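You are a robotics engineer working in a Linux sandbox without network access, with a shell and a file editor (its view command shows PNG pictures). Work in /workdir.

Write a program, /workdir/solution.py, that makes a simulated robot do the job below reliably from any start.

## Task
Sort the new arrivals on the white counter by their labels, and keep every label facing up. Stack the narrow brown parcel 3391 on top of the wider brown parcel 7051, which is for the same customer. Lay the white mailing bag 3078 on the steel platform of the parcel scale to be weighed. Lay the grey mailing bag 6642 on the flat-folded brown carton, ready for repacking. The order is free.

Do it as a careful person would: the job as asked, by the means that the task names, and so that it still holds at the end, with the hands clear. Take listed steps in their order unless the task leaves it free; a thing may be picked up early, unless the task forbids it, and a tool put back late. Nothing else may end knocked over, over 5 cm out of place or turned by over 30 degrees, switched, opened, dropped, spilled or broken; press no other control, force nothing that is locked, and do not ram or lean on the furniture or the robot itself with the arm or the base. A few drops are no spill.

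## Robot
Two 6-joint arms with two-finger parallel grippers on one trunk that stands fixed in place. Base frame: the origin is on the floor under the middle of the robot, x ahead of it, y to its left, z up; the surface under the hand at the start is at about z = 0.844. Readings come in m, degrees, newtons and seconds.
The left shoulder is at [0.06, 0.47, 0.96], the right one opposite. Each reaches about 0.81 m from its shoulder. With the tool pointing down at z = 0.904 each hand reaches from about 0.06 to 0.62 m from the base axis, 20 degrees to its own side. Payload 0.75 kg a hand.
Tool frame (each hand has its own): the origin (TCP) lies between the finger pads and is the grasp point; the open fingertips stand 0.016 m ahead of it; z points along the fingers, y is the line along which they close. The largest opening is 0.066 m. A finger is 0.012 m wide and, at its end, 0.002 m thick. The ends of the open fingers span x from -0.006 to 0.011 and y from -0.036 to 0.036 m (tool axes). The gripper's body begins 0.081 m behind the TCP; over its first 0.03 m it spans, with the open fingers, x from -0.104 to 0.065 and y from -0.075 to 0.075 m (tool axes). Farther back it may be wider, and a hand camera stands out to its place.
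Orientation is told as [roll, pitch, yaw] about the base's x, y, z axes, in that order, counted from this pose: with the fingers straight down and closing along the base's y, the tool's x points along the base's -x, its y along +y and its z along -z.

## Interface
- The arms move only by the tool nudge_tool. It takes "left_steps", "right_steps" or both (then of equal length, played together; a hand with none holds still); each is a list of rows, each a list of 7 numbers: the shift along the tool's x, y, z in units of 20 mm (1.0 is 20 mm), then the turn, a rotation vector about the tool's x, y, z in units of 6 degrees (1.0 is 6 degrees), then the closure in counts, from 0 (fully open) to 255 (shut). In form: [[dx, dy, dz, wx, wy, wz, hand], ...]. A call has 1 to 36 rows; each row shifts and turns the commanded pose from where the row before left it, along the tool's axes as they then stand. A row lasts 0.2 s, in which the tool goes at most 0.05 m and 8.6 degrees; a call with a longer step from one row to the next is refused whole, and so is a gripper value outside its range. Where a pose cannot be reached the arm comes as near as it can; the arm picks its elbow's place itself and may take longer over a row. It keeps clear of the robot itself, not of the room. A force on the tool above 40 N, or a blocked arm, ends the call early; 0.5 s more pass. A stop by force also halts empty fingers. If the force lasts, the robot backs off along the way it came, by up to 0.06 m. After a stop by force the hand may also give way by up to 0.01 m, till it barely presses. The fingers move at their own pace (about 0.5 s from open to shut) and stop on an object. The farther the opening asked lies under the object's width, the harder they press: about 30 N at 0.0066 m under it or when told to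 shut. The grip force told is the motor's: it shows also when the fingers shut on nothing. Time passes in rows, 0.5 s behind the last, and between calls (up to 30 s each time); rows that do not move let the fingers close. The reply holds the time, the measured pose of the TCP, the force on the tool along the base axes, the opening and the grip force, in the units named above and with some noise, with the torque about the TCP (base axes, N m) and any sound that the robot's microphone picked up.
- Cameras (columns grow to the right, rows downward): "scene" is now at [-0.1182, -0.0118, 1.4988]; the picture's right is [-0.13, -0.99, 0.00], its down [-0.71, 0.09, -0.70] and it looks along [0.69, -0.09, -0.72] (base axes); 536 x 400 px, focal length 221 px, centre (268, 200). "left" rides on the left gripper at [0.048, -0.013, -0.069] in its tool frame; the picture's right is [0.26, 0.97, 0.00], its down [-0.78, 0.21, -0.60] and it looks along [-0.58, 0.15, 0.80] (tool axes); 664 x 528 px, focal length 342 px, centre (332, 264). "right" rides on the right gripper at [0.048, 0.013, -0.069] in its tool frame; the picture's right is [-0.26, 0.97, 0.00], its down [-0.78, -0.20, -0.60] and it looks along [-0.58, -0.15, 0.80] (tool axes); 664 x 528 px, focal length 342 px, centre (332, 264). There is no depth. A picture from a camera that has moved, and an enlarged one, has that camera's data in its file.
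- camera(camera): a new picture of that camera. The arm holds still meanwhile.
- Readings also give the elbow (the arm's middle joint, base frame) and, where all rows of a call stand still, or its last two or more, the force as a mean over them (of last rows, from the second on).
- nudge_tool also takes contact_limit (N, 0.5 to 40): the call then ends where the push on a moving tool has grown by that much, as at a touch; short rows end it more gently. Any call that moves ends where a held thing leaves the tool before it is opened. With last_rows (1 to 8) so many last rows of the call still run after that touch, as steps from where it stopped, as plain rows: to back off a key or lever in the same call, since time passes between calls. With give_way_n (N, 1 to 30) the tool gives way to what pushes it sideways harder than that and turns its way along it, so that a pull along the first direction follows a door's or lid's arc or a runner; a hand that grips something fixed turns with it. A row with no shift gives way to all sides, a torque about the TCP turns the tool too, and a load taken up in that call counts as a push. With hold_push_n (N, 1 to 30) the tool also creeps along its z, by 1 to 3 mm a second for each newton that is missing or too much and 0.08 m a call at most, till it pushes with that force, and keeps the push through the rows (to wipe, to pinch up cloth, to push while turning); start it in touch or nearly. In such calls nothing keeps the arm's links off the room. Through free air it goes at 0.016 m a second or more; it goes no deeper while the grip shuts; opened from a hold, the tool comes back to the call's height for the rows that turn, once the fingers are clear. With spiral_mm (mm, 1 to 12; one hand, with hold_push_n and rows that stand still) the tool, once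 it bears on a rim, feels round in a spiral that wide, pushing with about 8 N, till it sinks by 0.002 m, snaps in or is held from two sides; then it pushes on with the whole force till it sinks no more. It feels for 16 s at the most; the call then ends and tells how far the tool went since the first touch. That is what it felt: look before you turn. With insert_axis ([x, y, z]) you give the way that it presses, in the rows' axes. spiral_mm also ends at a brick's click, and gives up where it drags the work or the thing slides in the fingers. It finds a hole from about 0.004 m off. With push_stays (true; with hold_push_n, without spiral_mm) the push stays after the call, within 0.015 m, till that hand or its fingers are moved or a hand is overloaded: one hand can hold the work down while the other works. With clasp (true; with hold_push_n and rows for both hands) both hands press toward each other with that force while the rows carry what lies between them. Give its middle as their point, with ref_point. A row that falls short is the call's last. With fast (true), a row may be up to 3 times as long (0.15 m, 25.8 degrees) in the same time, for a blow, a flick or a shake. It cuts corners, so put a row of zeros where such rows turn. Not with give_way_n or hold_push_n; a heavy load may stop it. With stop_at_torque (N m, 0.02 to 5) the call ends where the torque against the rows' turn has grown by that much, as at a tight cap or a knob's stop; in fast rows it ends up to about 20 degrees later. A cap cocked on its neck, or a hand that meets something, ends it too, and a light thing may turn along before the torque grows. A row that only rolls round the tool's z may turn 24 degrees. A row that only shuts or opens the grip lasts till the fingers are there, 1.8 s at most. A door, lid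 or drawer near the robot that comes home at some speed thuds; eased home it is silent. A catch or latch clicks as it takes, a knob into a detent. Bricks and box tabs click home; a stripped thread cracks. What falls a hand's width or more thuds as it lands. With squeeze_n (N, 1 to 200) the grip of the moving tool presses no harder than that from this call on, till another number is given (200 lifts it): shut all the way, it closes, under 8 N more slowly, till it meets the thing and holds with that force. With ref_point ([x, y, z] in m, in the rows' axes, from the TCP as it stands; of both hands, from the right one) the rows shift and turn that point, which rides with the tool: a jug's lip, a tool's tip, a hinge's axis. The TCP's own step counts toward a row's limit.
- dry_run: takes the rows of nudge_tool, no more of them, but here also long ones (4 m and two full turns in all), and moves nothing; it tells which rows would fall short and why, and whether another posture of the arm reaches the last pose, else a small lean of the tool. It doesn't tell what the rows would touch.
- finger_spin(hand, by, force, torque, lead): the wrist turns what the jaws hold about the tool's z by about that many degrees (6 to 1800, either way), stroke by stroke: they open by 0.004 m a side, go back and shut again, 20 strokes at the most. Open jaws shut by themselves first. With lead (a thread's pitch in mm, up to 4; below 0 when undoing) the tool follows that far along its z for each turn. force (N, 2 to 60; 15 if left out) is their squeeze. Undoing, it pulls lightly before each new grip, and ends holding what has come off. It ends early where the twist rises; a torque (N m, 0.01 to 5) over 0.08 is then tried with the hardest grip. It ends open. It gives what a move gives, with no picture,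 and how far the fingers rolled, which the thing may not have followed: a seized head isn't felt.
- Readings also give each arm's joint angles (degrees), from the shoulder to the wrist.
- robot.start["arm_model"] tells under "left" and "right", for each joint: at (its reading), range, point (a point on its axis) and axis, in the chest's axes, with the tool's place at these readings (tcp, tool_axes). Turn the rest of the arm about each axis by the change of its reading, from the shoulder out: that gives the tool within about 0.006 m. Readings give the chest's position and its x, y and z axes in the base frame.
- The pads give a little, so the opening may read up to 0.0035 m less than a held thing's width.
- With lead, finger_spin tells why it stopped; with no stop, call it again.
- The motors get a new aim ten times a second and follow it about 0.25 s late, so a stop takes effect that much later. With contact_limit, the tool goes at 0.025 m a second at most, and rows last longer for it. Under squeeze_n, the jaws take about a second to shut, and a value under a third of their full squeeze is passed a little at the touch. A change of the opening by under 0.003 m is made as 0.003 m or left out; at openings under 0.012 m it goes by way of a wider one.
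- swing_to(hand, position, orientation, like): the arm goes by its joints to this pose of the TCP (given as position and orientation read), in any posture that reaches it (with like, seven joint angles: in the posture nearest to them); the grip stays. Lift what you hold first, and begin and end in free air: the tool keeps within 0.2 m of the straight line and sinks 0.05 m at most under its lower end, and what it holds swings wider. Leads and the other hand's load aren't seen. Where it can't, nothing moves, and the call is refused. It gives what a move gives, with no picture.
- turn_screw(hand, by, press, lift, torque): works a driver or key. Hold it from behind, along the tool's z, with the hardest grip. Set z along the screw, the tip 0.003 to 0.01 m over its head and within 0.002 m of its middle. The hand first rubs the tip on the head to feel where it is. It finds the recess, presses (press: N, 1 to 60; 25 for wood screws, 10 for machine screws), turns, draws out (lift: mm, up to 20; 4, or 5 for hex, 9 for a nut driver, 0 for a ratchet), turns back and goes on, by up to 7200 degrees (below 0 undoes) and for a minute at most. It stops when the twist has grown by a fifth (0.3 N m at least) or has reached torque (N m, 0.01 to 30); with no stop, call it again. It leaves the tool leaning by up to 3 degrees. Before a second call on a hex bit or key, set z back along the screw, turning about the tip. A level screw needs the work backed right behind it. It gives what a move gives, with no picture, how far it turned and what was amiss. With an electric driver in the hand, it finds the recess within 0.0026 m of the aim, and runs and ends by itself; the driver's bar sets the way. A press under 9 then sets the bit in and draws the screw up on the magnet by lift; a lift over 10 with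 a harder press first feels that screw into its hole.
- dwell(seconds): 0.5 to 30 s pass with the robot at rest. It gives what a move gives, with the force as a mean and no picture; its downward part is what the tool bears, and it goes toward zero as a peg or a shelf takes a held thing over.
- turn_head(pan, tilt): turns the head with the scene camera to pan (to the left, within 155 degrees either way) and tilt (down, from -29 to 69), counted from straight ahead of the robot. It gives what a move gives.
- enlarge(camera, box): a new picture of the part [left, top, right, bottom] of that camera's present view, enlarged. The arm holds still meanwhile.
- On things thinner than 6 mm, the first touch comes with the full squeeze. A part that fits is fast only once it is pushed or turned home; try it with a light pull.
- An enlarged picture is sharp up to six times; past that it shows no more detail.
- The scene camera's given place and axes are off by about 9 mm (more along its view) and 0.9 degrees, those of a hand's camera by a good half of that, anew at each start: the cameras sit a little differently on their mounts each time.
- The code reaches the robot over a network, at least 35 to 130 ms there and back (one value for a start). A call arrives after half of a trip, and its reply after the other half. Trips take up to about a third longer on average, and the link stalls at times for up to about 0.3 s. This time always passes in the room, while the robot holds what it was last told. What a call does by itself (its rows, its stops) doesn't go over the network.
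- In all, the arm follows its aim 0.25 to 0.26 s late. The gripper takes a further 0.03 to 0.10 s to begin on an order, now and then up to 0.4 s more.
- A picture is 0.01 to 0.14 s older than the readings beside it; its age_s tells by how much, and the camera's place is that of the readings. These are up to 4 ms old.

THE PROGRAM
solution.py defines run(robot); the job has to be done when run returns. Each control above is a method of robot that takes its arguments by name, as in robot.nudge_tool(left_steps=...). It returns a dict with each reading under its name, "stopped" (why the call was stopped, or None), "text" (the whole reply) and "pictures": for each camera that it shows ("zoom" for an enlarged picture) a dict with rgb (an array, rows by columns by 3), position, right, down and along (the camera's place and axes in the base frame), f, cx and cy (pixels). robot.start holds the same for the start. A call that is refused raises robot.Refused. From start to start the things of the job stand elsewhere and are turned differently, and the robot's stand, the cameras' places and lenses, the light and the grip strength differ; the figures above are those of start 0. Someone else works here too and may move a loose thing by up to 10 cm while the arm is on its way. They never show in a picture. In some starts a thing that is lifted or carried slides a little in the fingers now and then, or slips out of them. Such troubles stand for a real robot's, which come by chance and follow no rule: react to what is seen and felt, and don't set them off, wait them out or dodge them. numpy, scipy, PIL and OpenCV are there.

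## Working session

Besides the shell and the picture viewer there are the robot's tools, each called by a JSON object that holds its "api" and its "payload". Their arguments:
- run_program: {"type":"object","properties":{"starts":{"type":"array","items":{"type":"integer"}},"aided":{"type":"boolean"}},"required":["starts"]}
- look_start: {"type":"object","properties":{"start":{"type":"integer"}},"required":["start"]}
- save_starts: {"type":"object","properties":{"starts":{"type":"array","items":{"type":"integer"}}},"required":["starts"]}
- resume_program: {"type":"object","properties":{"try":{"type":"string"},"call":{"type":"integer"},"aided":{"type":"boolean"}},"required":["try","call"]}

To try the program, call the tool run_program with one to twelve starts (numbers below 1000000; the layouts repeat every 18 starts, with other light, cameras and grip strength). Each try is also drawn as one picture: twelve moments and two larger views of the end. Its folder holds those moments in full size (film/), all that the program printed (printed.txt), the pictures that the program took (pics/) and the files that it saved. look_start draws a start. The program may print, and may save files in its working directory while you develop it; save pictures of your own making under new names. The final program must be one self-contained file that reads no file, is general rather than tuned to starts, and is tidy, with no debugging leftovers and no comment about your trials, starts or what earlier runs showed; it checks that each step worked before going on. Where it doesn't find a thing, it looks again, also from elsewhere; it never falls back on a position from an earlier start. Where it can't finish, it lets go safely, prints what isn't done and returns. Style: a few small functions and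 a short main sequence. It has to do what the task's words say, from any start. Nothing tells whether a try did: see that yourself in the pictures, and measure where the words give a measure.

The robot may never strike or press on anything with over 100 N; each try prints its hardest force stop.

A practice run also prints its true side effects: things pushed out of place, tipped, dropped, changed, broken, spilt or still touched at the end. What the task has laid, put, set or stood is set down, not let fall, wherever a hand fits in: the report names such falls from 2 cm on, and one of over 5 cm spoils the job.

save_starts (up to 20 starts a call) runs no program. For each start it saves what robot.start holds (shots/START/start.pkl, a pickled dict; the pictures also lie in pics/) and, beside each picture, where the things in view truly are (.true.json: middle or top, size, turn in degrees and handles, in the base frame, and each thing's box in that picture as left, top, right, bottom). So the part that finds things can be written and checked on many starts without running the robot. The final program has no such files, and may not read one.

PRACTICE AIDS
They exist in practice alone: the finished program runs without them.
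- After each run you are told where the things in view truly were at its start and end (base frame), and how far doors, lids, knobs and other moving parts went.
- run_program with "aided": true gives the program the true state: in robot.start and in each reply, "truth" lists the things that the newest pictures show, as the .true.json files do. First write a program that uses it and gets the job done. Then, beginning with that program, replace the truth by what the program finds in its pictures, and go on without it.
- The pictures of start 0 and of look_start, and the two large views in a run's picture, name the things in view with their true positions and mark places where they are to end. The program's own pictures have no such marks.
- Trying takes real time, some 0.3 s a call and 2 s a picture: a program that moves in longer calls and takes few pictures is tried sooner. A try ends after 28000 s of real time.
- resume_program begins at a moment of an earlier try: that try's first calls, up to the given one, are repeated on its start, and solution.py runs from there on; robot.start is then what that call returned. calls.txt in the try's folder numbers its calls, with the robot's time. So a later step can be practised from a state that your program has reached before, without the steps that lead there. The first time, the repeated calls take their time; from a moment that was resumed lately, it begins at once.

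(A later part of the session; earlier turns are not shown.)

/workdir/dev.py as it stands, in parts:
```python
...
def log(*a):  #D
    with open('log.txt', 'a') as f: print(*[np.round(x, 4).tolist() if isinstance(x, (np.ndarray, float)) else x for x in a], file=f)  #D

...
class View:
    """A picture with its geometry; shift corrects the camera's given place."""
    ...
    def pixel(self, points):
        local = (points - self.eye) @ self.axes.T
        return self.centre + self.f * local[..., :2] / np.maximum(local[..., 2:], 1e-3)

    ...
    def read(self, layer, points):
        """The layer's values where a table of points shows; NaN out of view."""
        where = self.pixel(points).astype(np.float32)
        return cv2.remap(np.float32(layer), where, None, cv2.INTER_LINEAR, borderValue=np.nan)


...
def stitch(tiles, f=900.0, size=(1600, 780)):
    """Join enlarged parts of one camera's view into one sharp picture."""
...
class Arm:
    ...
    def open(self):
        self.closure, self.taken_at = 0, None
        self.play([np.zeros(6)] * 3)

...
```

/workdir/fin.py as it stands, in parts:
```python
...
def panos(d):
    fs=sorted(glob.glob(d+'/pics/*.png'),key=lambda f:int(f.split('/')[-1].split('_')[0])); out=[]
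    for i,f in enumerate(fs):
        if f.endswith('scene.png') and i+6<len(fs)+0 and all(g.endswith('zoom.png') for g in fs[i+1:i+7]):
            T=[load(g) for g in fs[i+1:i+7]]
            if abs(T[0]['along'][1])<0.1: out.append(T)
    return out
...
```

```bash
cd /workdir && grep -n -A45 '^pinch' runs/025_start14/log.txt | cut -c1-220 | head -120
```

```text
90:pinch -90.0 (np.float64(0.4935242673262426), np.float64(-89.99999999999999), 27)
91-  l 73.8 aim [0.6004, 0.3086, 0.986] err [-1.0, 2.2, -1.1] [-0.5, 0.4, 0.4] F [-17.0, 2.6, -2.2] gap 0.066 0.0 q [7, 42, 0, 44, 27, 90, -82]  
92-  l 75.5 aim [0.6215, 0.3058, 0.916] err [-2.2, 2.0, 0.0] [-0.6, 0.9, 0.1] F [-23.4, 4.4, -0.6] gap 0.066 0.1 q [7, 50, 0, 44, 28, 85, -85]  
93-glance [0.0012, -0.0064, 0.0164]
94-  patch [0.7878, 0.0508, 0.866] 2381 0.551 0.7908 0.0045
95-  patch [0.6267, 0.2534, 0.866] 2268 0.9508 0.9314 0.0175
96-bag [0.626, 0.248, 0.866] glance [0.626, 0.252, 0.866] 90.0
97-  l 77.2 aim [0.626, 0.3053, 0.869] err [0.9, 0.6, 4.1] [-0.7, 0.1, 0.1] F [5.5, 0.3, 6.4] gap 0.066 0.1 q [7, 53, 0, 46, 28, 79, -88]  
98-  l 78.0 aim [0.626, 0.3053, 0.865] err [1.2, 0.1, 4.3] [-0.7, 0.1, 0.2] F [5.0, -0.1, 5.2] gap 0.066 0.1 q [7, 53, 0, 46, 28, 79, -88]  
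99-  l 78.8 aim [0.626, 0.3053, 0.861] err [0.3, 0.1, 2.6] [-0.7, 0.2, 0.1] F [7.8, -0.4, 5.9] gap 0.066 0.1 q [7, 53, 0, 47, 28, 78, -88]  
100-  l 79.6 aim [0.626, 0.3053, 0.857] err [0.8, -0.3, 6.4] [-0.8, -0.0, 0.1] F [0.9, 1.5, 7.2] gap 0.066 0.1 q [7, 53, 0, 47, 28, 78, -88]  
101-  l 80.4 aim [0.626, 0.3053, 0.853] err [1.9, -0.8, 9.9] [-1.1, -0.3, 0.4] F [10.0, 1.0, 10.7] gap 0.066 0.0 q [7, 53, 0, 47, 28, 77, -88]  
102-  l 81.2 aim [0.626, 0.3053, 0.849] err [2.8, -1.5, 14.0] [-1.3, -0.4, 0.5] F [4.8, 2.1, 12.5] gap 0.066 0.1 q [7, 53, 0, 47, 29, 77, -88]  
103-  l 87.2 aim [0.626, 0.3053, 0.849] err [2.2, -3.9, 11.7] [-1.3, -0.5, 0.2] F [3.3, 0.6, 11.6] gap 0.0 4.2 q [8, 53, 0, 47, 29, 77, -89]  
104-  l 88.8 aim [0.6232, 0.2977, 0.904] err [-3.7, 0.2, -27.2] [-0.5, 2.7, -0.0] F [-1.7, 0.3, -8.9] gap 0.0 5.7 q [8, 53, 0, 44, 28, 82, -85]  
105-  l 92.2 aim [0.6214, 0.2663, 1.098] err [4.4, 2.5, -23.5] [-0.3, 2.9, 0.1] F [6.3, -1.7, -4.1] gap 0.0 4.9 q [12, 34, 0, 44, 23, 76, -83]  
106-glance [0.0012, -0.0064, 0.0164]
107-  patch [0.7862, 0.0506, 0.866] 2431 0.5349 0.7959 0.0047
108-  patch [0.6422, 0.2361, 0.866] 2176 1.0 0.9312 0.0171
109-  l 93.9 aim [0.6214, 0.2663, 1.098] err [4.4, 2.2, -23.9] [-0.0, 2.8, -0.0] F [6.7, -0.9, -4.2] gap 0.066 0.2 q [12, 34, 0, 44, 22, 76, -83]  
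110-SETBACK the fingers missed the bag
111-  l 95.1 aim [0.6214, 0.2663, 1.098] err [4.4, 2.2, -23.9] [-0.0, 2.8, -0.0] F [5.8, -0.2, -4.0] gap 0.066 0.1 q [12, 34, 0, 44, 22, 76, -83]  
112-  l 95.9 aim [0.6214, 0.2663, 1.098] err [4.4, 2.2, -23.9] [-0.0, 2.8, -0.0] F [5.3, -0.2, -3.8] gap 0.066 0.1 q [12, 34, 0, 44, 22, 76, -83]  
113-  r 97.0 aim [0.27, -0.47, 1.12] err [1.5, -1.4, -1.6] [0.9, 0.3, 0.2] F [6.9, 0.5, 1.5] gap 0.066 0.1 q [-1, -26, 0, 104, 1, 102, -1]  
114-  r 97.8 aim [0.27, -0.47, 1.12] err [1.5, -1.4, -1.6] [0.9, 0.3, 0.2] F [5.7, 1.1, 2.3] gap 0.066 0.1 q [-1, -26, 0, 104, 1, 102, -1]  
115-  l 102.2 aim [0.27, 0.47, 1.12] err [3.4, 0.1, -3.2] [-0.9, 0.1, -0.8] F [10.3, -1.6, 6.4] gap 0.066 0.1 q [-1, -26, 0, 105, 1, 102, -2]  
116-  r 103.0 aim [0.27, -0.47, 1.12] err [1.5, -1.4, -1.6] [0.9, 0.3, 0.2] F [5.7, 1.2, 2.6] gap 0.066 0.1 q [-1, -26, 0, 104, 1, 102, -1]  
117-panorama [0.3735, -0.3845, 0.8497, 0.0, 0.0, 91.1576] 0.9555 [0.0009, -0.0064, 0.0167]
118-keys [0.2587, 0.3687, 0.878] [0.2578, 0.2022, 0.878]
119-  patch [0.6452, -0.279, 0.866] 2401 1.0 0.6535 -0.0778
120-  patch [0.6431, 0.2369, 0.866] 2191 1.0 0.9329 0.0174
121-  patch [0.7831, 0.0441, 0.866] 2128 0.502 0.7959 0.0075
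122-find_box 0.164 0.918 [0.6847, 0.041, 0.9239, 0.0, 0.0, 28.9102] 0.4529
123-find_box 0.164 1.012 [0.5668, 0.0247, 1.0061, 0.0, 0.0, 30.2732] 0.7146
124-find_box 0.199 0.938 [0.5605, 0.0247, 0.932, 0.0, 0.0, 10.1085] 0.3897
125-find_box 0.36 0.85 [0.373, -0.3844, 0.8501, 0.0, 0.0, -88.7957] 0.9557
126-THING narrow [0.5589, 0.0244, 1.012] 30.2732
127-THING wide [0.5535, 0.0244, 0.938] 10.1085
128-THING carton [0.3731, -0.3844, 0.85] -88.7957
129-THING platform [0.4032, 0.2847, 0.888] 89.6929
130-THING white [0.6071, 0.2234, 0.894] 90.0
131-THING grey [0.645, -0.2815, 0.866] 92.8624
132:pinch -90.0 (np.float64(0.35), np.float64(-89.99999999999999), 21)
133-  l 112.5 aim [0.5777, 0.2855, 1.014] err [-0.7, 3.6, 0.4] [-0.3, 0.2, 0.7] F [-22.6, 4.7, -6.8] gap 0.066 0.0 q [12, 38, 0, 45, 21, 93, -76]  
134-  l 114.4 aim [0.6036, 0.2798, 0.944] err [-1.7, 1.9, 0.2] [-0.3, 0.6, 0.3] F [-24.6, 6.6, -3.3] gap 0.066 0.1 q [12, 45, 0, 44, 21, 86, -78]  
135-glance [0.0009, -0.0064, 0.0167]
136-  patch [0.7889, 0.0518, 0.866] 2400 0.5886 0.7953 0.0048
137-  patch [0.6429, 0.2372, 0.866] 2207 0.9695 0.9283 0.0171
138-bag [0.6071, 0.2234, 0.894] glance [0.6075, 0.2264, 0.894] 90.0
139-  l 116.7 aim [0.6071, 0.2791, 0.869] err [0.1, 0.1, 4.5] [-0.8, -0.0, 0.1] F [5.2, -0.7, 5.6] gap 0.066 0.1 q [12, 49, 0, 52, 22, 76, -83]  
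140-  l 117.5 aim [0.6071, 0.2791, 0.865] err [0.2, -0.4, 4.5] [-0.8, -0.0, 0.1] F [5.4, -1.0, 6.1] gap 0.066 0.1 q [12, 49, 0, 52, 22, 75, -83]  
141-  l 118.3 aim [0.6071, 0.2791, 0.861] err [0.4, -0.7, 4.7] [-0.8, 0.0, 0.0] F [4.2, -0.7, 6.2] gap 0.066 0.0 q [12, 49, 0, 52, 22, 75, -83]  
142-  l 119.1 aim [0.6071, 0.2791, 0.857] err [-0.1, -1.2, 5.7] [-1.0, -0.0, 0.1] F [12.9, -1.3, 10.7] gap 0.066 0.1 q [12, 49, 0, 53, 22, 74, -83]  
143-  l 119.8 aim [0.6071, 0.2791, 0.853] err [1.4, -1.1, 9.8] [-1.0, -0.4, 0.2] F [7.8, -0.7, 10.7] gap 0.066 0.0 q [12, 49, 0, 53, 22, 74, -83]  
144-  l 120.6 aim [0.6071, 0.2791, 0.849] err [3.8, -1.3, 13.6] [-1.2, -0.9, 0.7] F [14.2, -2.9, 12.9] gap 0.0656 0.0 q [12, 49, 0, 53, 22, 73, -83]  
145-  l 123.4 aim [0.6071, 0.2791, 0.849] err [2.2, -4.9, 12.8] [-1.6, -0.9, -0.0] F [-4.0, -0.3, 9.1] gap 0.0132 17.8 q [12, 49, 0, 53, 23, 73, -84]  
146-  l 125.0 aim [0.6071, 0.2711, 0.904] err [-4.1, 1.6, -19.3] [-0.2, 2.1, 0.2] F [-8.6, 2.0, -7.2] gap 0.013 17.8 q [13, 49, 0, 48, 21, 80, -80]  
147-  l 128.4 aim [0.6069, 0.2392, 1.098] err [4.4, 1.7, -28.1] [0.1, 3.3, 0.2] F [1.0, 0.0, -8.8] gap 0.013 17.2 q [18, 33, 0, 44, 14, 76, -76]  
148-  l 131.1 aim [0.4032, 0.2924, 1.073] err [5.0, 0.2, -8.6] [-0.1, 0.7, -0.4] F [15.4, -6.6, 2.3] gap 0.0022 24.7 q [17, 1, 0, 90, 20, 83, -75]  
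149-glance [0.0009, -0.0064, 0.0167]
150-keys [0.2588, 0.3684, 0.878] [0.2577, 0.202, 0.878]
151-target [0.4032, 0.2847, 0.888] glance [0.4033, 0.2842, 0.888] 89.6043
152-  l 132.8 aim [0.4032, 0.2924, 1.018] err [0.6, 2.0, -1.9] [-0.2, 0.5, -0.1] F [9.6, -1.6, 4.4] gap 0.0022 25.2 q [17, 1, 0, 100, 21, 74, -78]  
153-  l 134.0 aim [0.4032, 0.3088, 0.988] err [-0.2, -0.7, 2.0] [-0.5, -0.2, -0.3] F [4.8, -2.7, 5.3] gap 0.0022 25.6 q [14, 1, 0, 105, 22, 70, -83]  
154-  l 135.4 aim [0.4032, 0.3224, 0.953] err [0.3, -0.6, 5.4] [-0.6, -0.6, -0.4] F [1.8, -0.5, 7.3] gap 0.0018 24.6 q [12, 2, 0, 110, 23, 64, -88]  
155-  l 136.6 aim [0.4032, 0.3303, 0.918] err [0.2, -1.6, 5.6] [-0.7, -0.6, -0.3] F [2.6, 0.3, 7.1] gap 0.0018 25.2 q [11, 5, 0, 114, 25, 59, -92]  
156-  l 137.3 aim [0.4032, 0.3303, 0.914] err [0.6, -1.6, 5.9] [-0.8, -0.7, -0.4] F [1.6, 0.4, 6.7] gap 0.0015 24.8 q [11, 5, 0, 114, 25, 58, -92]  
157-  l 138.1 aim [0.4032, 0.3303, 0.91] err [1.8, -2.1, 7.3] [-1.0, -0.8, -0.2] F [2.2, 0.9, 11.5] gap 0.0013 24.7 q [11, 6, 0, 114, 26, 58, -93]  
158-  l 138.9 aim [0.4032, 0.3303, 0.906] err [1.9, -2.9, 9.6] [-1.1, -1.1, -0.2] F [-0.2, 0.2, 13.3] gap 0.0011 24.4 q [11, 6, 0, 114, 26, 57, -93]  
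159-  l 139.7 aim [0.4032, 0.3303, 0.902] err [2.8, -3.2, 11.4] [-1.3, -1.4, -0.1] F [2.2, -0.2, 15.6] gap 0.0013 25.1 q [11, 6, 0, 115, 26, 56, -94]  
160-  l 141.3 aim [0.4032, 0.3303, 0.902] err [1.3, -2.6, 6.7] [-1.1, -0.8, -0.2] F [-0.8, 0.6, 6.8] gap 0.066 0.2 q [11, 6, 0, 115, 26, 56, -94]  
161-  l 142.8 aim [0.4032, 0.3303, 1.022] err [-0.8, -0.6, -9.8] [-0.7, 1.7, -0.2] F [0.5, -0.4, -9.2] gap 0.066 0.0 q [11, 0, 0, 102, 22, 77, -84]  
162-  l 147.0 aim [0.27, 0.47, 1.12] err [1.7, 1.6, -5.6] [-1.2, 0.8, -0.1] F [1.6, -0.4, -8.1] gap 0.066 0.0 q [-2, -26, 0, 105, 1, 102, -1]  
163-  r 147.8 aim [0.27, -0.47, 1.12] err [1.4, -1.4, -1.6] [0.9, 0.3, 0.2] F [6.4, 2.0, 2.2] gap 0.066 0.1 q [-1, -27, 0, 104, 1, 102, -1]  
164-panorama [0.3728, -0.3842, 0.8504, 0.0, 0.0, 91.1985] 0.9556 [0.0012, -0.0064, 0.0163]
165-keys [0.2588, 0.3685, 0.878] [0.258, 0.2021, 0.878]
166-  patch [0.6454, -0.2788, 0.866] 2385 1.0 0.6533 -0.077
167-  patch [0.7827, 0.044, 0.866] 2117 0.505 0.796 0.0077
168-  patch [0.5043, 0.3153, 0.866] 1925 1.0 0.8909 0.0156
169-find_box 0.164 0.918 [0.6843, 0.041, 0.924, 0.0, 0.0, 28.9061] 0.4537
170-find_box 0.164 1.012 [0.5669, 0.0248, 1.0061, 0.0, 0.0, 30.1609] 0.718
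171-find_box 0.199 0.938 [0.5598, 0.0249, 0.932, 0.0, 0.0, 9.8584] 0.3901
172-find_box 0.36 0.85 [0.3734, -0.3843, 0.8498, 0.0, 0.0, -88.7954] 0.9557
173-THING narrow [0.559, 0.0244, 1.012] 30.1609
174-THING wide [0.5528, 0.0246, 0.938] 9.8584
175-THING carton [0.3732, -0.3842, 0.85] -88.7954
176-THING platform [0.4034, 0.2846, 0.888] 89.7138
177-THING white [0.4335, 0.2872, 0.938] 90.0
--
179:pinch 92.3859 (np.float64(1.0751611862288615), np.float64(82.38591289520264), 33)
180-  r 157.0 aim [0.6228, -0.3409, 0.986] err [-1.7, -1.9, -3.6] [0.4, 0.6, -0.5] F [-32.4, -0.7, -7.5] gap 0.066 0.0 q [2, 43, 0, 45, 33, 87, -80]  
181-  r 158.6 aim [0.6427, -0.3401, 0.916] err [-3.7, -0.0, -2.4] [0.6, 0.9, 0.1] F [-29.4, -1.6, -1.7] gap 0.066 0.1 q [2, 50, 0, 44, 34, 82, -84]  
182-glance [0.0012, -0.0064, 0.0163]
183-  patch [0.6452, -0.2799, 0.866] 2412 0.9263 0.6406 -0.0768
184-bag [0.6448, -0.2814, 0.866] glance [0.645, -0.28, 0.866] 92.3859
185-  r 160.3 aim [0.6458, -0.34, 0.869] err [0.2, 0.8, 2.3] [0.6, 0.1, 0.0] F [0.9, -0.2, 4.9] gap 0.066 0.0 q [2, 54, 0, 46, 34, 76, -88]  
186-  r 161.1 aim [0.6458, -0.34, 0.865] err [0.3, 1.2, 3.1] [0.7, -0.2, 0.1] F [8.1, -0.9, 6.6] gap 0.066 0.2 q [2, 54, 0, 47, 34, 76, -88]  
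187-  r 161.9 aim [0.6458, -0.34, 0.861] err [0.3, 1.8, 2.1] [0.7, 0.1, 0.1] F [-5.0, -1.1, 5.5] gap 0.066 0.1 q [2, 54, 0, 47, 34, 76, -88]  
188-  r 162.7 aim [0.6458, -0.34, 0.857] err [0.6, 2.9, 5.3] [1.1, -0.1, -0.1] F [13.7, -0.5, 7.3] gap 0.066 0.1 q [2, 54, 0, 47, 35, 75, -88]  
189-  r 163.4 aim [0.6458, -0.34, 0.853] err [1.7, 3.4, 9.4] [1.3, -0.4, -0.2] F [8.9, -1.5, 9.3] gap 0.066 0.0 q [2, 54, 0, 47, 35, 75, -88]  
190-  r 166.6 aim [0.6458, -0.34, 0.853] err [1.7, 6.8, 9.8] [1.5, -0.6, 0.0] F [2.5, 0.1, 10.2] gap 0.0044 20.4 q [2, 54, 0, 47, 35, 74, -89]  
191-  r 168.2 aim [0.644, -0.3321, 0.908] err [-4.9, 0.8, -29.7] [0.6, 3.1, -0.1] F [-5.8, 0.1, -8.8] gap 0.004 18.8 q [3, 54, 0, 45, 34, 80, -84]  
192-  r 171.0 aim [0.6441, -0.3, 1.06] err [2.8, -0.8, -24.0] [0.2, 2.8, 0.3] F [32.2, 2.8, 5.3] gap 0.004 18.8 q [7, 33, 0, 55, 33, 65, -90]  
193-  r 174.6 aim [0.3722, -0.3949, 1.035] err [3.1, 0.8, -6.3] [0.6, 0.7, 0.4] F [15.5, 0.6, 0.7] gap 0.0037 18.7 q [-6, -9, 0, 112, 34, 79, -96]  
194-glance [0.0012, -0.0064, 0.0163]
195-find_box 0.36 0.85 [0.373, -0.3846, 0.8501, 0.0, 0.0, -89.0308] 0.7498
196-target [0.3732, -0.3842, 0.85] glance [0.373, -0.3847, 0.85] -89.0308
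197-  r 176.8 aim [0.3722, -0.3949, 0.98] err [-1.2, -0.8, 3.4] [0.6, -0.3, 0.7] F [3.1, -0.5, 6.0] gap 0.0037 18.5 q [-7, -7, 0, 120, 36, 71, -103]  
198-  r 178.0 aim [0.3729, -0.4112, 0.95] err [-0.7, 1.3, 3.5] [0.7, -0.4, 0.8] F [2.6, -0.6, 6.5] gap 0.0037 18.9 q [-10, -4, 0, 122, 37, 68, -109]  
199-  r 179.4 aim [0.3734, -0.4248, 0.915] err [-0.1, 1.9, 3.4] [0.7, -0.5, 0.6] F [2.7, -0.3, 6.3] gap 0.004 19.0 q [-12, 0, 0, 125, 38, 63, -116]  
200-  r 180.6 aim [0.3737, -0.4327, 0.88] err [3.2, 4.2, 6.2] [0.9, -0.9, 0.4] F [5.1, 0.3, 10.5] gap 0.004 19.3 q [-13, 5, 0, 127, 41, 58, -121]  
201-  r 181.3 aim [0.3737, -0.4327, 0.876] err [3.4, 3.9, 6.5] [1.0, -1.0, 0.3] F [5.3, -0.5, 12.4] gap 0.004 19.2 q [-13, 6, 0, 127, 41, 58, -122]  
202-  r 182.1 aim [0.3737, -0.4327, 0.872] err [4.4, 4.2, 7.5] [1.1, -1.1, 0.2] F [4.5, -0.1, 13.3] gap 0.004 19.0 q [-13, 6, 0, 127, 42, 57, -122]  
203-  r 182.9 aim [0.3737, -0.4327, 0.868] err [5.1, 4.6, 9.0] [1.2, -1.2, 0.1] F [5.7, -1.8, 18.0] gap 0.0042 19.2 q [-13, 7, 0, 128, 42, 57, -123]  
204-  r 183.7 aim [0.3737, -0.4327, 0.864] err [6.5, 4.6, 10.9] [1.2, -1.7, 0.0] F [5.2, -2.0, 19.2] gap 0.004 19.4 q [-13, 7, 0, 128, 43, 56, -124]  
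205-  r 184.4 aim [0.3737, -0.4327, 0.86] err [7.5, 4.5, 14.0] [1.3, -1.8, -0.1] F [2.3, -1.4, 24.2] gap 0.0044 20.4 q [-13, 7, 0, 128, 43, 56, -124]  
206-  r 186.0 aim [0.3737, -0.4327, 0.86] err [9.0, 3.9, 12.7] [1.3, -1.8, -1.0] F [6.3, -1.6, 20.0] gap 0.0642 0.0 q [-13, 7, 0, 128, 44, 55, -124]  
207-  r 187.6 aim [0.3737, -0.4327, 0.98] err [-4.2, 2.8, -9.3] [1.0, 1.5, 0.2] F [-0.2, 1.9, -10.7] gap 0.066 0.1 q [-13, -4, 0, 120, 35, 74, -108]  
208-  l 188.4 aim [0.27, 0.47, 1.12] err [1.8, 1.8, -4.7] [-0.9, 0.8, -0.1] F [2.3, 1.0, -6.2] gap 0.066 0.1 q [-1, -26, 0, 105, 1, 102, -1]  
209-  r 192.2 aim [0.27, -0.47, 1.12] err [-0.2, -1.0, -7.6] [1.1, 1.0, 0.3] F [-0.3, -1.7, -10.4] gap 0.066 0.1 q [-1, -27, 0, 106, 1, 102, -2]  
```

```bash
cd /workdir && ls runs/025_start14 runs/025_start14/pics | head -80; cat runs/025_start14/printed.txt; cat fin.py; ls *.py
```

```text
runs/025_start14:
calls.txt
film
film.png
log.txt
pics
printed.txt
solution.py

runs/025_start14/pics:
000_left.json
000_left.png
000_right.json
000_right.png
000_scene.json
000_scene.png
005_scene.json
005_scene.png
006_zoom.json
006_zoom.png
007_zoom.json
007_zoom.png
008_zoom.json
008_zoom.png
009_zoom.json
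009_zoom.png
010_zoom.json
010_zoom.png
011_zoom.json
011_zoom.png
014_right.json
014_right.png
017_right.json
017_right.png
020_right.json
020_right.png
024_right.json
024_right.png
027_right.json
027_right.png
028_zoom.json
028_zoom.png
052_zoom.json
052_zoom.png
069_scene.json
069_scene.png
070_zoom.json
070_zoom.png
071_zoom.json
071_zoom.png
072_zoom.json
072_zoom.png
073_zoom.json
073_zoom.png
074_zoom.json
074_zoom.png
075_zoom.json
075_zoom.png
079_zoom.json
079_zoom.png
091_zoom.json
091_zoom.png
103_scene.json
103_scene.png
104_zoom.json
104_zoom.png
105_zoom.json
105_zoom.png
106_zoom.json
106_zoom.png
107_zoom.json
107_zoom.png
108_zoom.json
108_zoom.png
109_zoom.json
109_zoom.png
113_zoom.json
113_zoom.png
126_zoom.json
126_zoom.png
Looking again: the fingers missed the bag
All sorted.
"""python3 fin.py RUN [out]: last straight-ahead panorama of each start, cropped"""
import sys,glob,json,numpy as np,cv2
import dev
def load(f):
    j=json.load(open(f[:-4]+'.json')); j['rgb']=cv2.imread(f); return j
def panos(d):
    fs=sorted(glob.glob(d+'/pics/*.png'),key=lambda f:int(f.split('/')[-1].split('_')[0])); out=[]
    for i,f in enumerate(fs):
        if f.endswith('scene.png') and i+6<len(fs)+0 and all(g.endswith('zoom.png') for g in fs[i+1:i+7]):
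            T=[load(g) for g in fs[i+1:i+7]]
            if abs(T[0]['along'][1])<0.1: out.append(T)
    return out
if __name__=='__main__':
    ims=[]
    for d in sorted(glob.glob(f'runs/{sys.argv[1]}_start*'),key=lambda d:int(d.split('start')[1])):
        if len(sys.argv)>2 and d.split('start')[1] not in sys.argv[2:]: continue
        p=dev.stitch(panos(d)[-1]); im=p['rgb'][100:700,100:1500]
        im=cv2.resize(im,None,fx=0.68,fy=0.68,interpolation=cv2.INTER_AREA)
        cv2.putText(im,d[5:],(5,20),0,0.7,(0,0,255),2); ims.append(im)
    if len(ims)%2: ims.append(ims[0]*0)
    cv2.imwrite('v/fin.png',np.vstack([np.hstack(ims[i:i+2]) for i in range(0,len(ims),2)]))
dev.py
dev_022.py
dev_old.py
fin.py
fq.py
lib.py
mont.py
p1.py
p10.py
p11.py
p12.py
p13.py
p14.py
p2.py
p3.py
p3b.py
p4.py
p5.py
p6.py
p7.py
p8.py
p9.py
plans.py
ps.py
px.py
solution.py
sum.py
t1.py
t2.py
t3.py
t4.py
t5.py
t6.py
tv.py
vis0.py
vision.py
```

View /workdir/runs/025_start4/film.png

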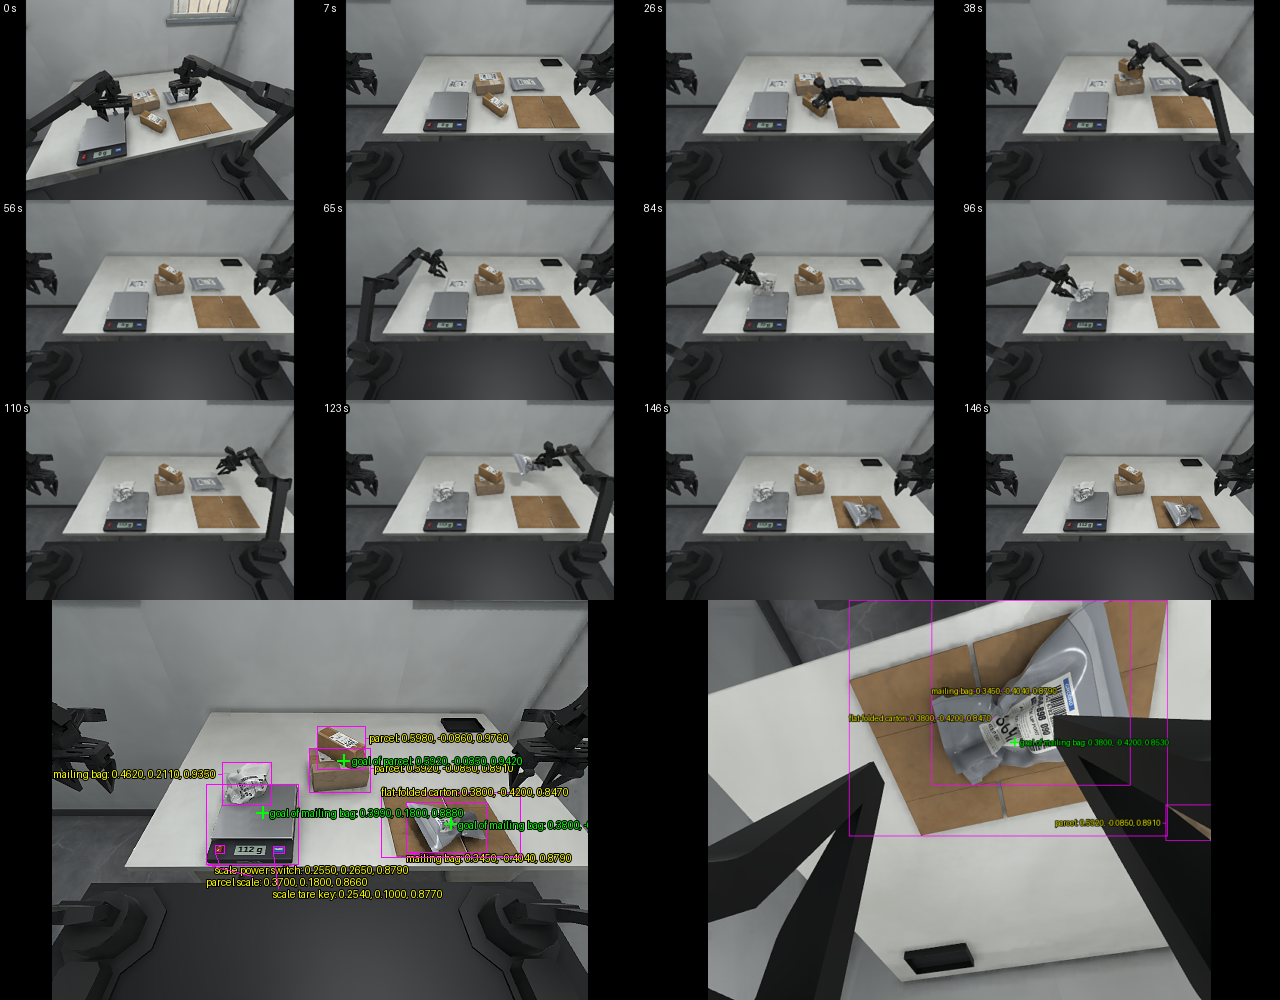

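```bash
cd /workdir && ls runs/025_start4/film; grep -n -A32 '^pinch' runs/025_start4/log.txt | cut -c1-170 | head -40; cat mont.py; cat px.py | head -60
```

```text
00_0s.png
01_7s.png
02_26s.png
03_38s.png
04_56s.png
05_65s.png
06_84s.png
07_96s.png
08_110s.png
09_123s.png
10_146s.png
11_146s.png
86:pinch -90.0 (np.float64(1.0100627381903076), np.float64(-89.99999999999999), 45)
87-  l 65.3 aim [0.6076, 0.2247, 0.986] err [-1.1, 1.8, -0.2] [-0.3, 0.4, 0.5] F [-25.1, 4.9, -3.3] gap 0.066 0.1 q [10, 46, 0, 45, 45, 82, -82]  
88-  l 66.8 aim [0.6237, 0.2217, 0.916] err [-1.2, 0.1, 2.5] [-0.5, 0.3, 0.1] F [-9.9, 3.2, 2.5] gap 0.066 0.1 q [11, 53, 0, 44, 46, 78, -87]  
89-glance [-0.0158, -0.0101, 0.0029]
90-  patch [0.6322, 0.1642, 0.866] 2386 0.9421 0.9388 0.0168
91-  patch [0.8236, -0.0977, 0.866] 1177 0.1191 0.767 0.0141
92-bag [0.631, 0.159, 0.866] glance [0.631, 0.162, 0.866] 90.0
93-  l 68.6 aim [0.6297, 0.2206, 0.869] err [-1.6, -0.8, 4.6] [-0.7, 0.4, 0.1] F [-19.2, 5.0, 5.1] gap 0.066 0.1 q [11, 57, 0, 44, 47, 75, -90]  
94-  l 69.3 aim [0.6297, 0.2206, 0.865] err [-0.1, -1.1, 8.5] [-1.0, 0.1, 0.3] F [-22.3, 6.5, 7.2] gap 0.0657 0.1 q [11, 58, 0, 44, 47, 74, -91]  
95-  l 70.0 aim [0.6297, 0.2206, 0.861] err [1.0, -1.1, 12.3] [-1.3, -0.1, 0.4] F [-15.6, 5.5, 8.8] gap 0.066 0.1 q [11, 58, 0, 44, 47, 74, -91]  
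96-  l 70.8 aim [0.6297, 0.2206, 0.857] err [1.6, -3.0, 16.3] [-1.7, -0.2, 0.6] F [-9.4, 3.7, 10.2] gap 0.066 0.0 q [11, 58, 0, 44, 48, 74, -91]  
97-  l 76.7 aim [0.6297, 0.2206, 0.857] err [1.7, -6.3, 15.8] [-1.8, -0.8, -0.0] F [-4.2, 0.8, 11.0] gap 0.0026 5.4 q [11, 58, 0, 43, 48, 74, -92]  
98-  l 78.3 aim [0.6229, 0.2139, 0.912] err [-1.6, 0.2, -25.2] [-0.3, 2.5, 0.3] F [7.6, -1.4, -6.8] gap 0.0026 5.3 q [11, 56, 0, 43, 46, 77, -87]  
99-  l 81.4 aim [0.6168, 0.1843, 1.098] err [5.1, 1.6, -25.3] [0.4, 2.9, -0.1] F [21.8, -4.7, 1.7] gap 0.002 4.5 q [16, 38, 0, 43, 40, 70, -88]  
100-  l 84.4 aim [0.3971, 0.204, 1.073] err [5.5, 1.9, -6.3] [-0.0, 0.4, 0.0] F [16.0, -5.7, 2.1] gap 0.002 4.3 q [20, 2, 0, 98, 45, 70, -83]  
101-glance [-0.0158, -0.0101, 0.0029]
102-keys [0.2548, 0.2757, 0.878] [0.2532, 0.1078, 0.878]
103-target [0.3985, 0.1905, 0.888] glance [0.399, 0.1903, 0.888] 89.4574
104-  l 86.0 aim [0.3971, 0.204, 1.018] err [1.1, 1.9, 7.6] [-0.6, -0.6, -0.2] F [3.6, 0.4, 6.8] gap 0.0017 3.9 q [20, 2, 0, 105, 49, 63, -90]  
105-  l 87.1 aim [0.3971, 0.2204, 0.988] err [-0.4, -0.9, 7.1] [-0.7, -0.6, -0.4] F [3.1, -1.2, 7.3] gap 0.0013 2.3 q [18, 4, 0, 110, 51, 61, -97]  
106-  l 88.5 aim [0.3971, 0.234, 0.953] err [-0.0, -1.5, 7.5] [-0.8, -0.6, -0.5] F [3.8, -0.2, 7.2] gap 0.0007 2.1 q [16, 6, 0, 114, 54, 59, -104]  
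107-  l 89.6 aim [0.3971, 0.2419, 0.918] err [2.0, -1.8, 10.0] [-1.1, -0.9, -0.4] F [3.9, -0.3, 9.3] gap 0.0 0.0 q [14, 10, 0, 117, 57, 56, -112]  
108-  l 90.3 aim [0.3971, 0.2419, 0.914] err [2.2, -2.0, 9.9] [-1.2, -0.8, -0.3] F [3.6, -0.5, 9.3] gap 0.0 0.1 q [14, 10, 0, 118, 58, 55, -113]  
109-  l 91.1 aim [0.3971, 0.2419, 0.91] err [3.0, -2.1, 10.2] [-1.2, -0.8, -0.2] F [4.6, 1.0, 9.2] gap 0.0 0.1 q [14, 10, 0, 118, 58, 55, -113]  
110-  l 91.8 aim [0.3971, 0.2419, 0.906] err [3.1, -2.3, 12.8] [-1.4, -1.0, -0.2] F [3.1, 0.1, 13.0] gap 0.0 0.1 q [14, 11, 0, 118, 59, 55, -114]  
111-  l 92.6 aim [0.3971, 0.2419, 0.902] err [4.2, -3.0, 15.9] [-1.8, -1.3, -0.0] F [4.0, 0.7, 15.9] gap 0.0 0.1 q [14, 11, 0, 118, 60, 54, -115]  
112-  l 94.1 aim [0.3971, 0.2419, 0.902] err [3.3, -3.9, 13.6] [-1.6, -1.8, -0.4] F [-3.1, -2.1, 12.4] gap 0.0657 0.2 q [14, 11, 0, 118, 60, 54, -116]  
113-  l 95.7 aim [0.3971, 0.2419, 1.022] err [-0.6, -0.2, -10.1] [-0.4, 1.7, -0.0] F [-2.0, -1.1, -9.0] gap 0.066 0.1 q [14, 2, 0, 108, 49, 67, -94]  
114-  l 99.8 aim [0.27, 0.47, 1.12] err [1.5, 0.0, -6.9] [-1.3, 0.8, -0.5] F [1.1, -1.2, -10.4] gap 0.066 0.2 q [-1, -26, 0, 105, 1, 102, -1]  
115-  r 100.6 aim [0.27, -0.47, 1.12] err [1.5, -0.5, -1.6] [0.8, 0.4, 0.1] F [10.6, 2.2, 6.0] gap 0.066 0.1 q [-1, -26, 0, 104, 1, 103, -1]  
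116-panorama [0.3818, -0.4152, 0.8498, 0.0, 0.0, -90.0739] 0.9562 [-0.0161, -0.0101, 0.0032]
117-keys [0.2541, 0.2759, 0.878] [0.2526, 0.1075, 0.878]
118-  patch [0.5302, 0.2396, 0.866] 2965 0.9129 0.9069 0.012
--
131:pinch 90.0 (np.float64(1.2929221025764182), np.float64(79.99999999999999), 42)
132-  r 109.6 aim [0.6307, -0.4307, 0.986] err [-2.2, 0.0, -0.9] [0.2, 0.6, -0.4] F [-27.3, 5.4, -5.6] gap 0.066 0.1 q [-10, 45, 0, 45, 42, 90, -89]  
133-  r 111.1 aim [0.6477, -0.4336, 0.916] err [-2.7, 0.9, 0.9] [0.5, 0.3, -0.1] F [-12.0, 1.4, 2.3] gap 0.066 0.0 q [-10, 52, 0, 45, 42, 85, -94]  
134-glance [-0.0161, -0.0101, 0.0032]
135-  patch [0.6552, -0.3726, 0.866] 1928 0.9381 0.6609 -0.0779
136-  patch [0.803, -0.1337, 0.866] 1308 0.3525 0.8065 0.0091
import sys,cv2,numpy as np
out=sys.argv[1];cols=int(sys.argv[2]);W=int(sys.argv[3]);fs=sys.argv[4:]
ims=[]
i0=cv2.imread(fs[0]);H=int(W*i0.shape[0]/i0.shape[1])
for f in fs:
    im=cv2.imread(f)
    s=min(W/im.shape[1],H/im.shape[0]);im=cv2.resize(im,None,fx=s,fy=s,interpolation=cv2.INTER_AREA if s<1 else cv2.INTER_CUBIC)
    c=np.zeros((H,W,3),np.uint8);c[:im.shape[0],:im.shape[1]]=im[:H,:W]
    cv2.putText(c,'/'.join(f.split('/')[-3::2]) if f.count('/')>=2 else f,(4,14),0,0.45,(0,0,255),1);ims.append(c)
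while len(ims)%cols:ims.append(ims[0]*0)
cv2.imwrite(out,np.vstack([np.hstack(ims[i:i+cols]) for i in range(0,len(ims),cols)]))
def thing(r,name):return [o for o in r['truth'] if o['name']==name]
def zoom(robot,p,w=110):
    c=robot.start['pictures']['scene'];d=np.array(p)-c['position'];z=d@c['along']
    u=c['cx']+c['f']*(d@c['right'])/z;v=c['cy']+c['f']*(d@c['down'])/z
    return robot.enlarge(camera='scene',box=[int(u-w/2),int(v-w*.373),int(u+w/2),int(v+w*.373)])
def res(arm,g,name,w=110):
    r=zoom(arm.robot,g,w)
    o=min(thing(r,'mailing bag'),key=lambda o:np.linalg.norm(np.array(o['centre'])-g))
    c=np.array(o['corners']);log('RES',arm.side[0],name,'c-g',np.round((np.array(o['centre'])-g)*1000).astype(int),'c-tcp',np.round((np.array(o['centre'])-arm.point)*1000).astype(int),'low',round((c[:,2].min()-arm.point[2])*1000),'top',round((o['top_z']-g[2])*1000),'area',round(cv2.contourArea(np.float32(c[:,:2])),4),'gap',arm.gap)
def cnt(gap):return int(round(255*(1-gap/0.066)))
def setup(robot):
    b=sorted(thing(robot.start,'mailing bag'),key=lambda o:o['centre'][1])
    g,w=np.array(b[0]['centre']),np.array(b[1]['centre'])
    ca=np.array(thing(robot.start,'flat-folded carton')[0]['centre'])+UP*0.003;pl=np.array(thing(robot.start,'scale platform')[0]['top'])
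    arms={s:Arm(robot,s) for s in SHOULDERS}
    arms['right'].park()
    return round(ca[0]*1000),((arms['left'],w,pl,0.08,0.109),(arms['right'],g,ca,0.084,0.119))
X=np.array([1.,0,0]);Y=np.array([0,1.,0])
```

```bash
cd /workdir && cat > wz.py <<'EOF'
"""python3 wz.py RUN...: final look of both bags, cropped from the last panorama"""
import sys,glob,numpy as np,cv2,re
import dev,fin
ims=[]
for run in sys.argv[1:]:
  for d in sorted(glob.glob(f'runs/{run}_start*'),key=lambda d:int(d.split('start')[1])):
    P=fin.panos(d)
    p=dev.stitch(P[-1]); v=dev.View(p)
    L=open(d+'/log.txt').read()
    row=[]
    for k in ('platform','carton'):
        m=re.findall(r'THING %s \[(.*?)\]'%k,L)[-1]
        u=v.pixel(np.array(eval(m))).astype(int)
        im=cv2.getRectSubPix(p['rgb'],(380,300),(float(u[0]),float(u[1]-30)))
        row.append(cv2.resize(im,None,fx=0.66,fy=0.66,interpolation=cv2.INTER_AREA))
    im=np.hstack(row); cv2.putText(im,d[5:],(5,16),0,0.55,(0,0,255),2); ims.append(im)
while len(ims)%3: ims.append(ims[0]*0)
cv2.imwrite('v/wz.png',np.vstack([np.hstack(ims[i:i+3]) for i in range(0,len(ims),3)]))
EOF
python3 wz.py 021 && cp v/wz.png v/wz21.png; python3 wz.py 023 025
```

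```text
Traceback (most recent call last):
  File "/workdir/wz.py", line 8, in <module>
    p=dev.stitch(P[-1]); v=dev.View(p)
                 ~^^^^
IndexError: list index out of range
```

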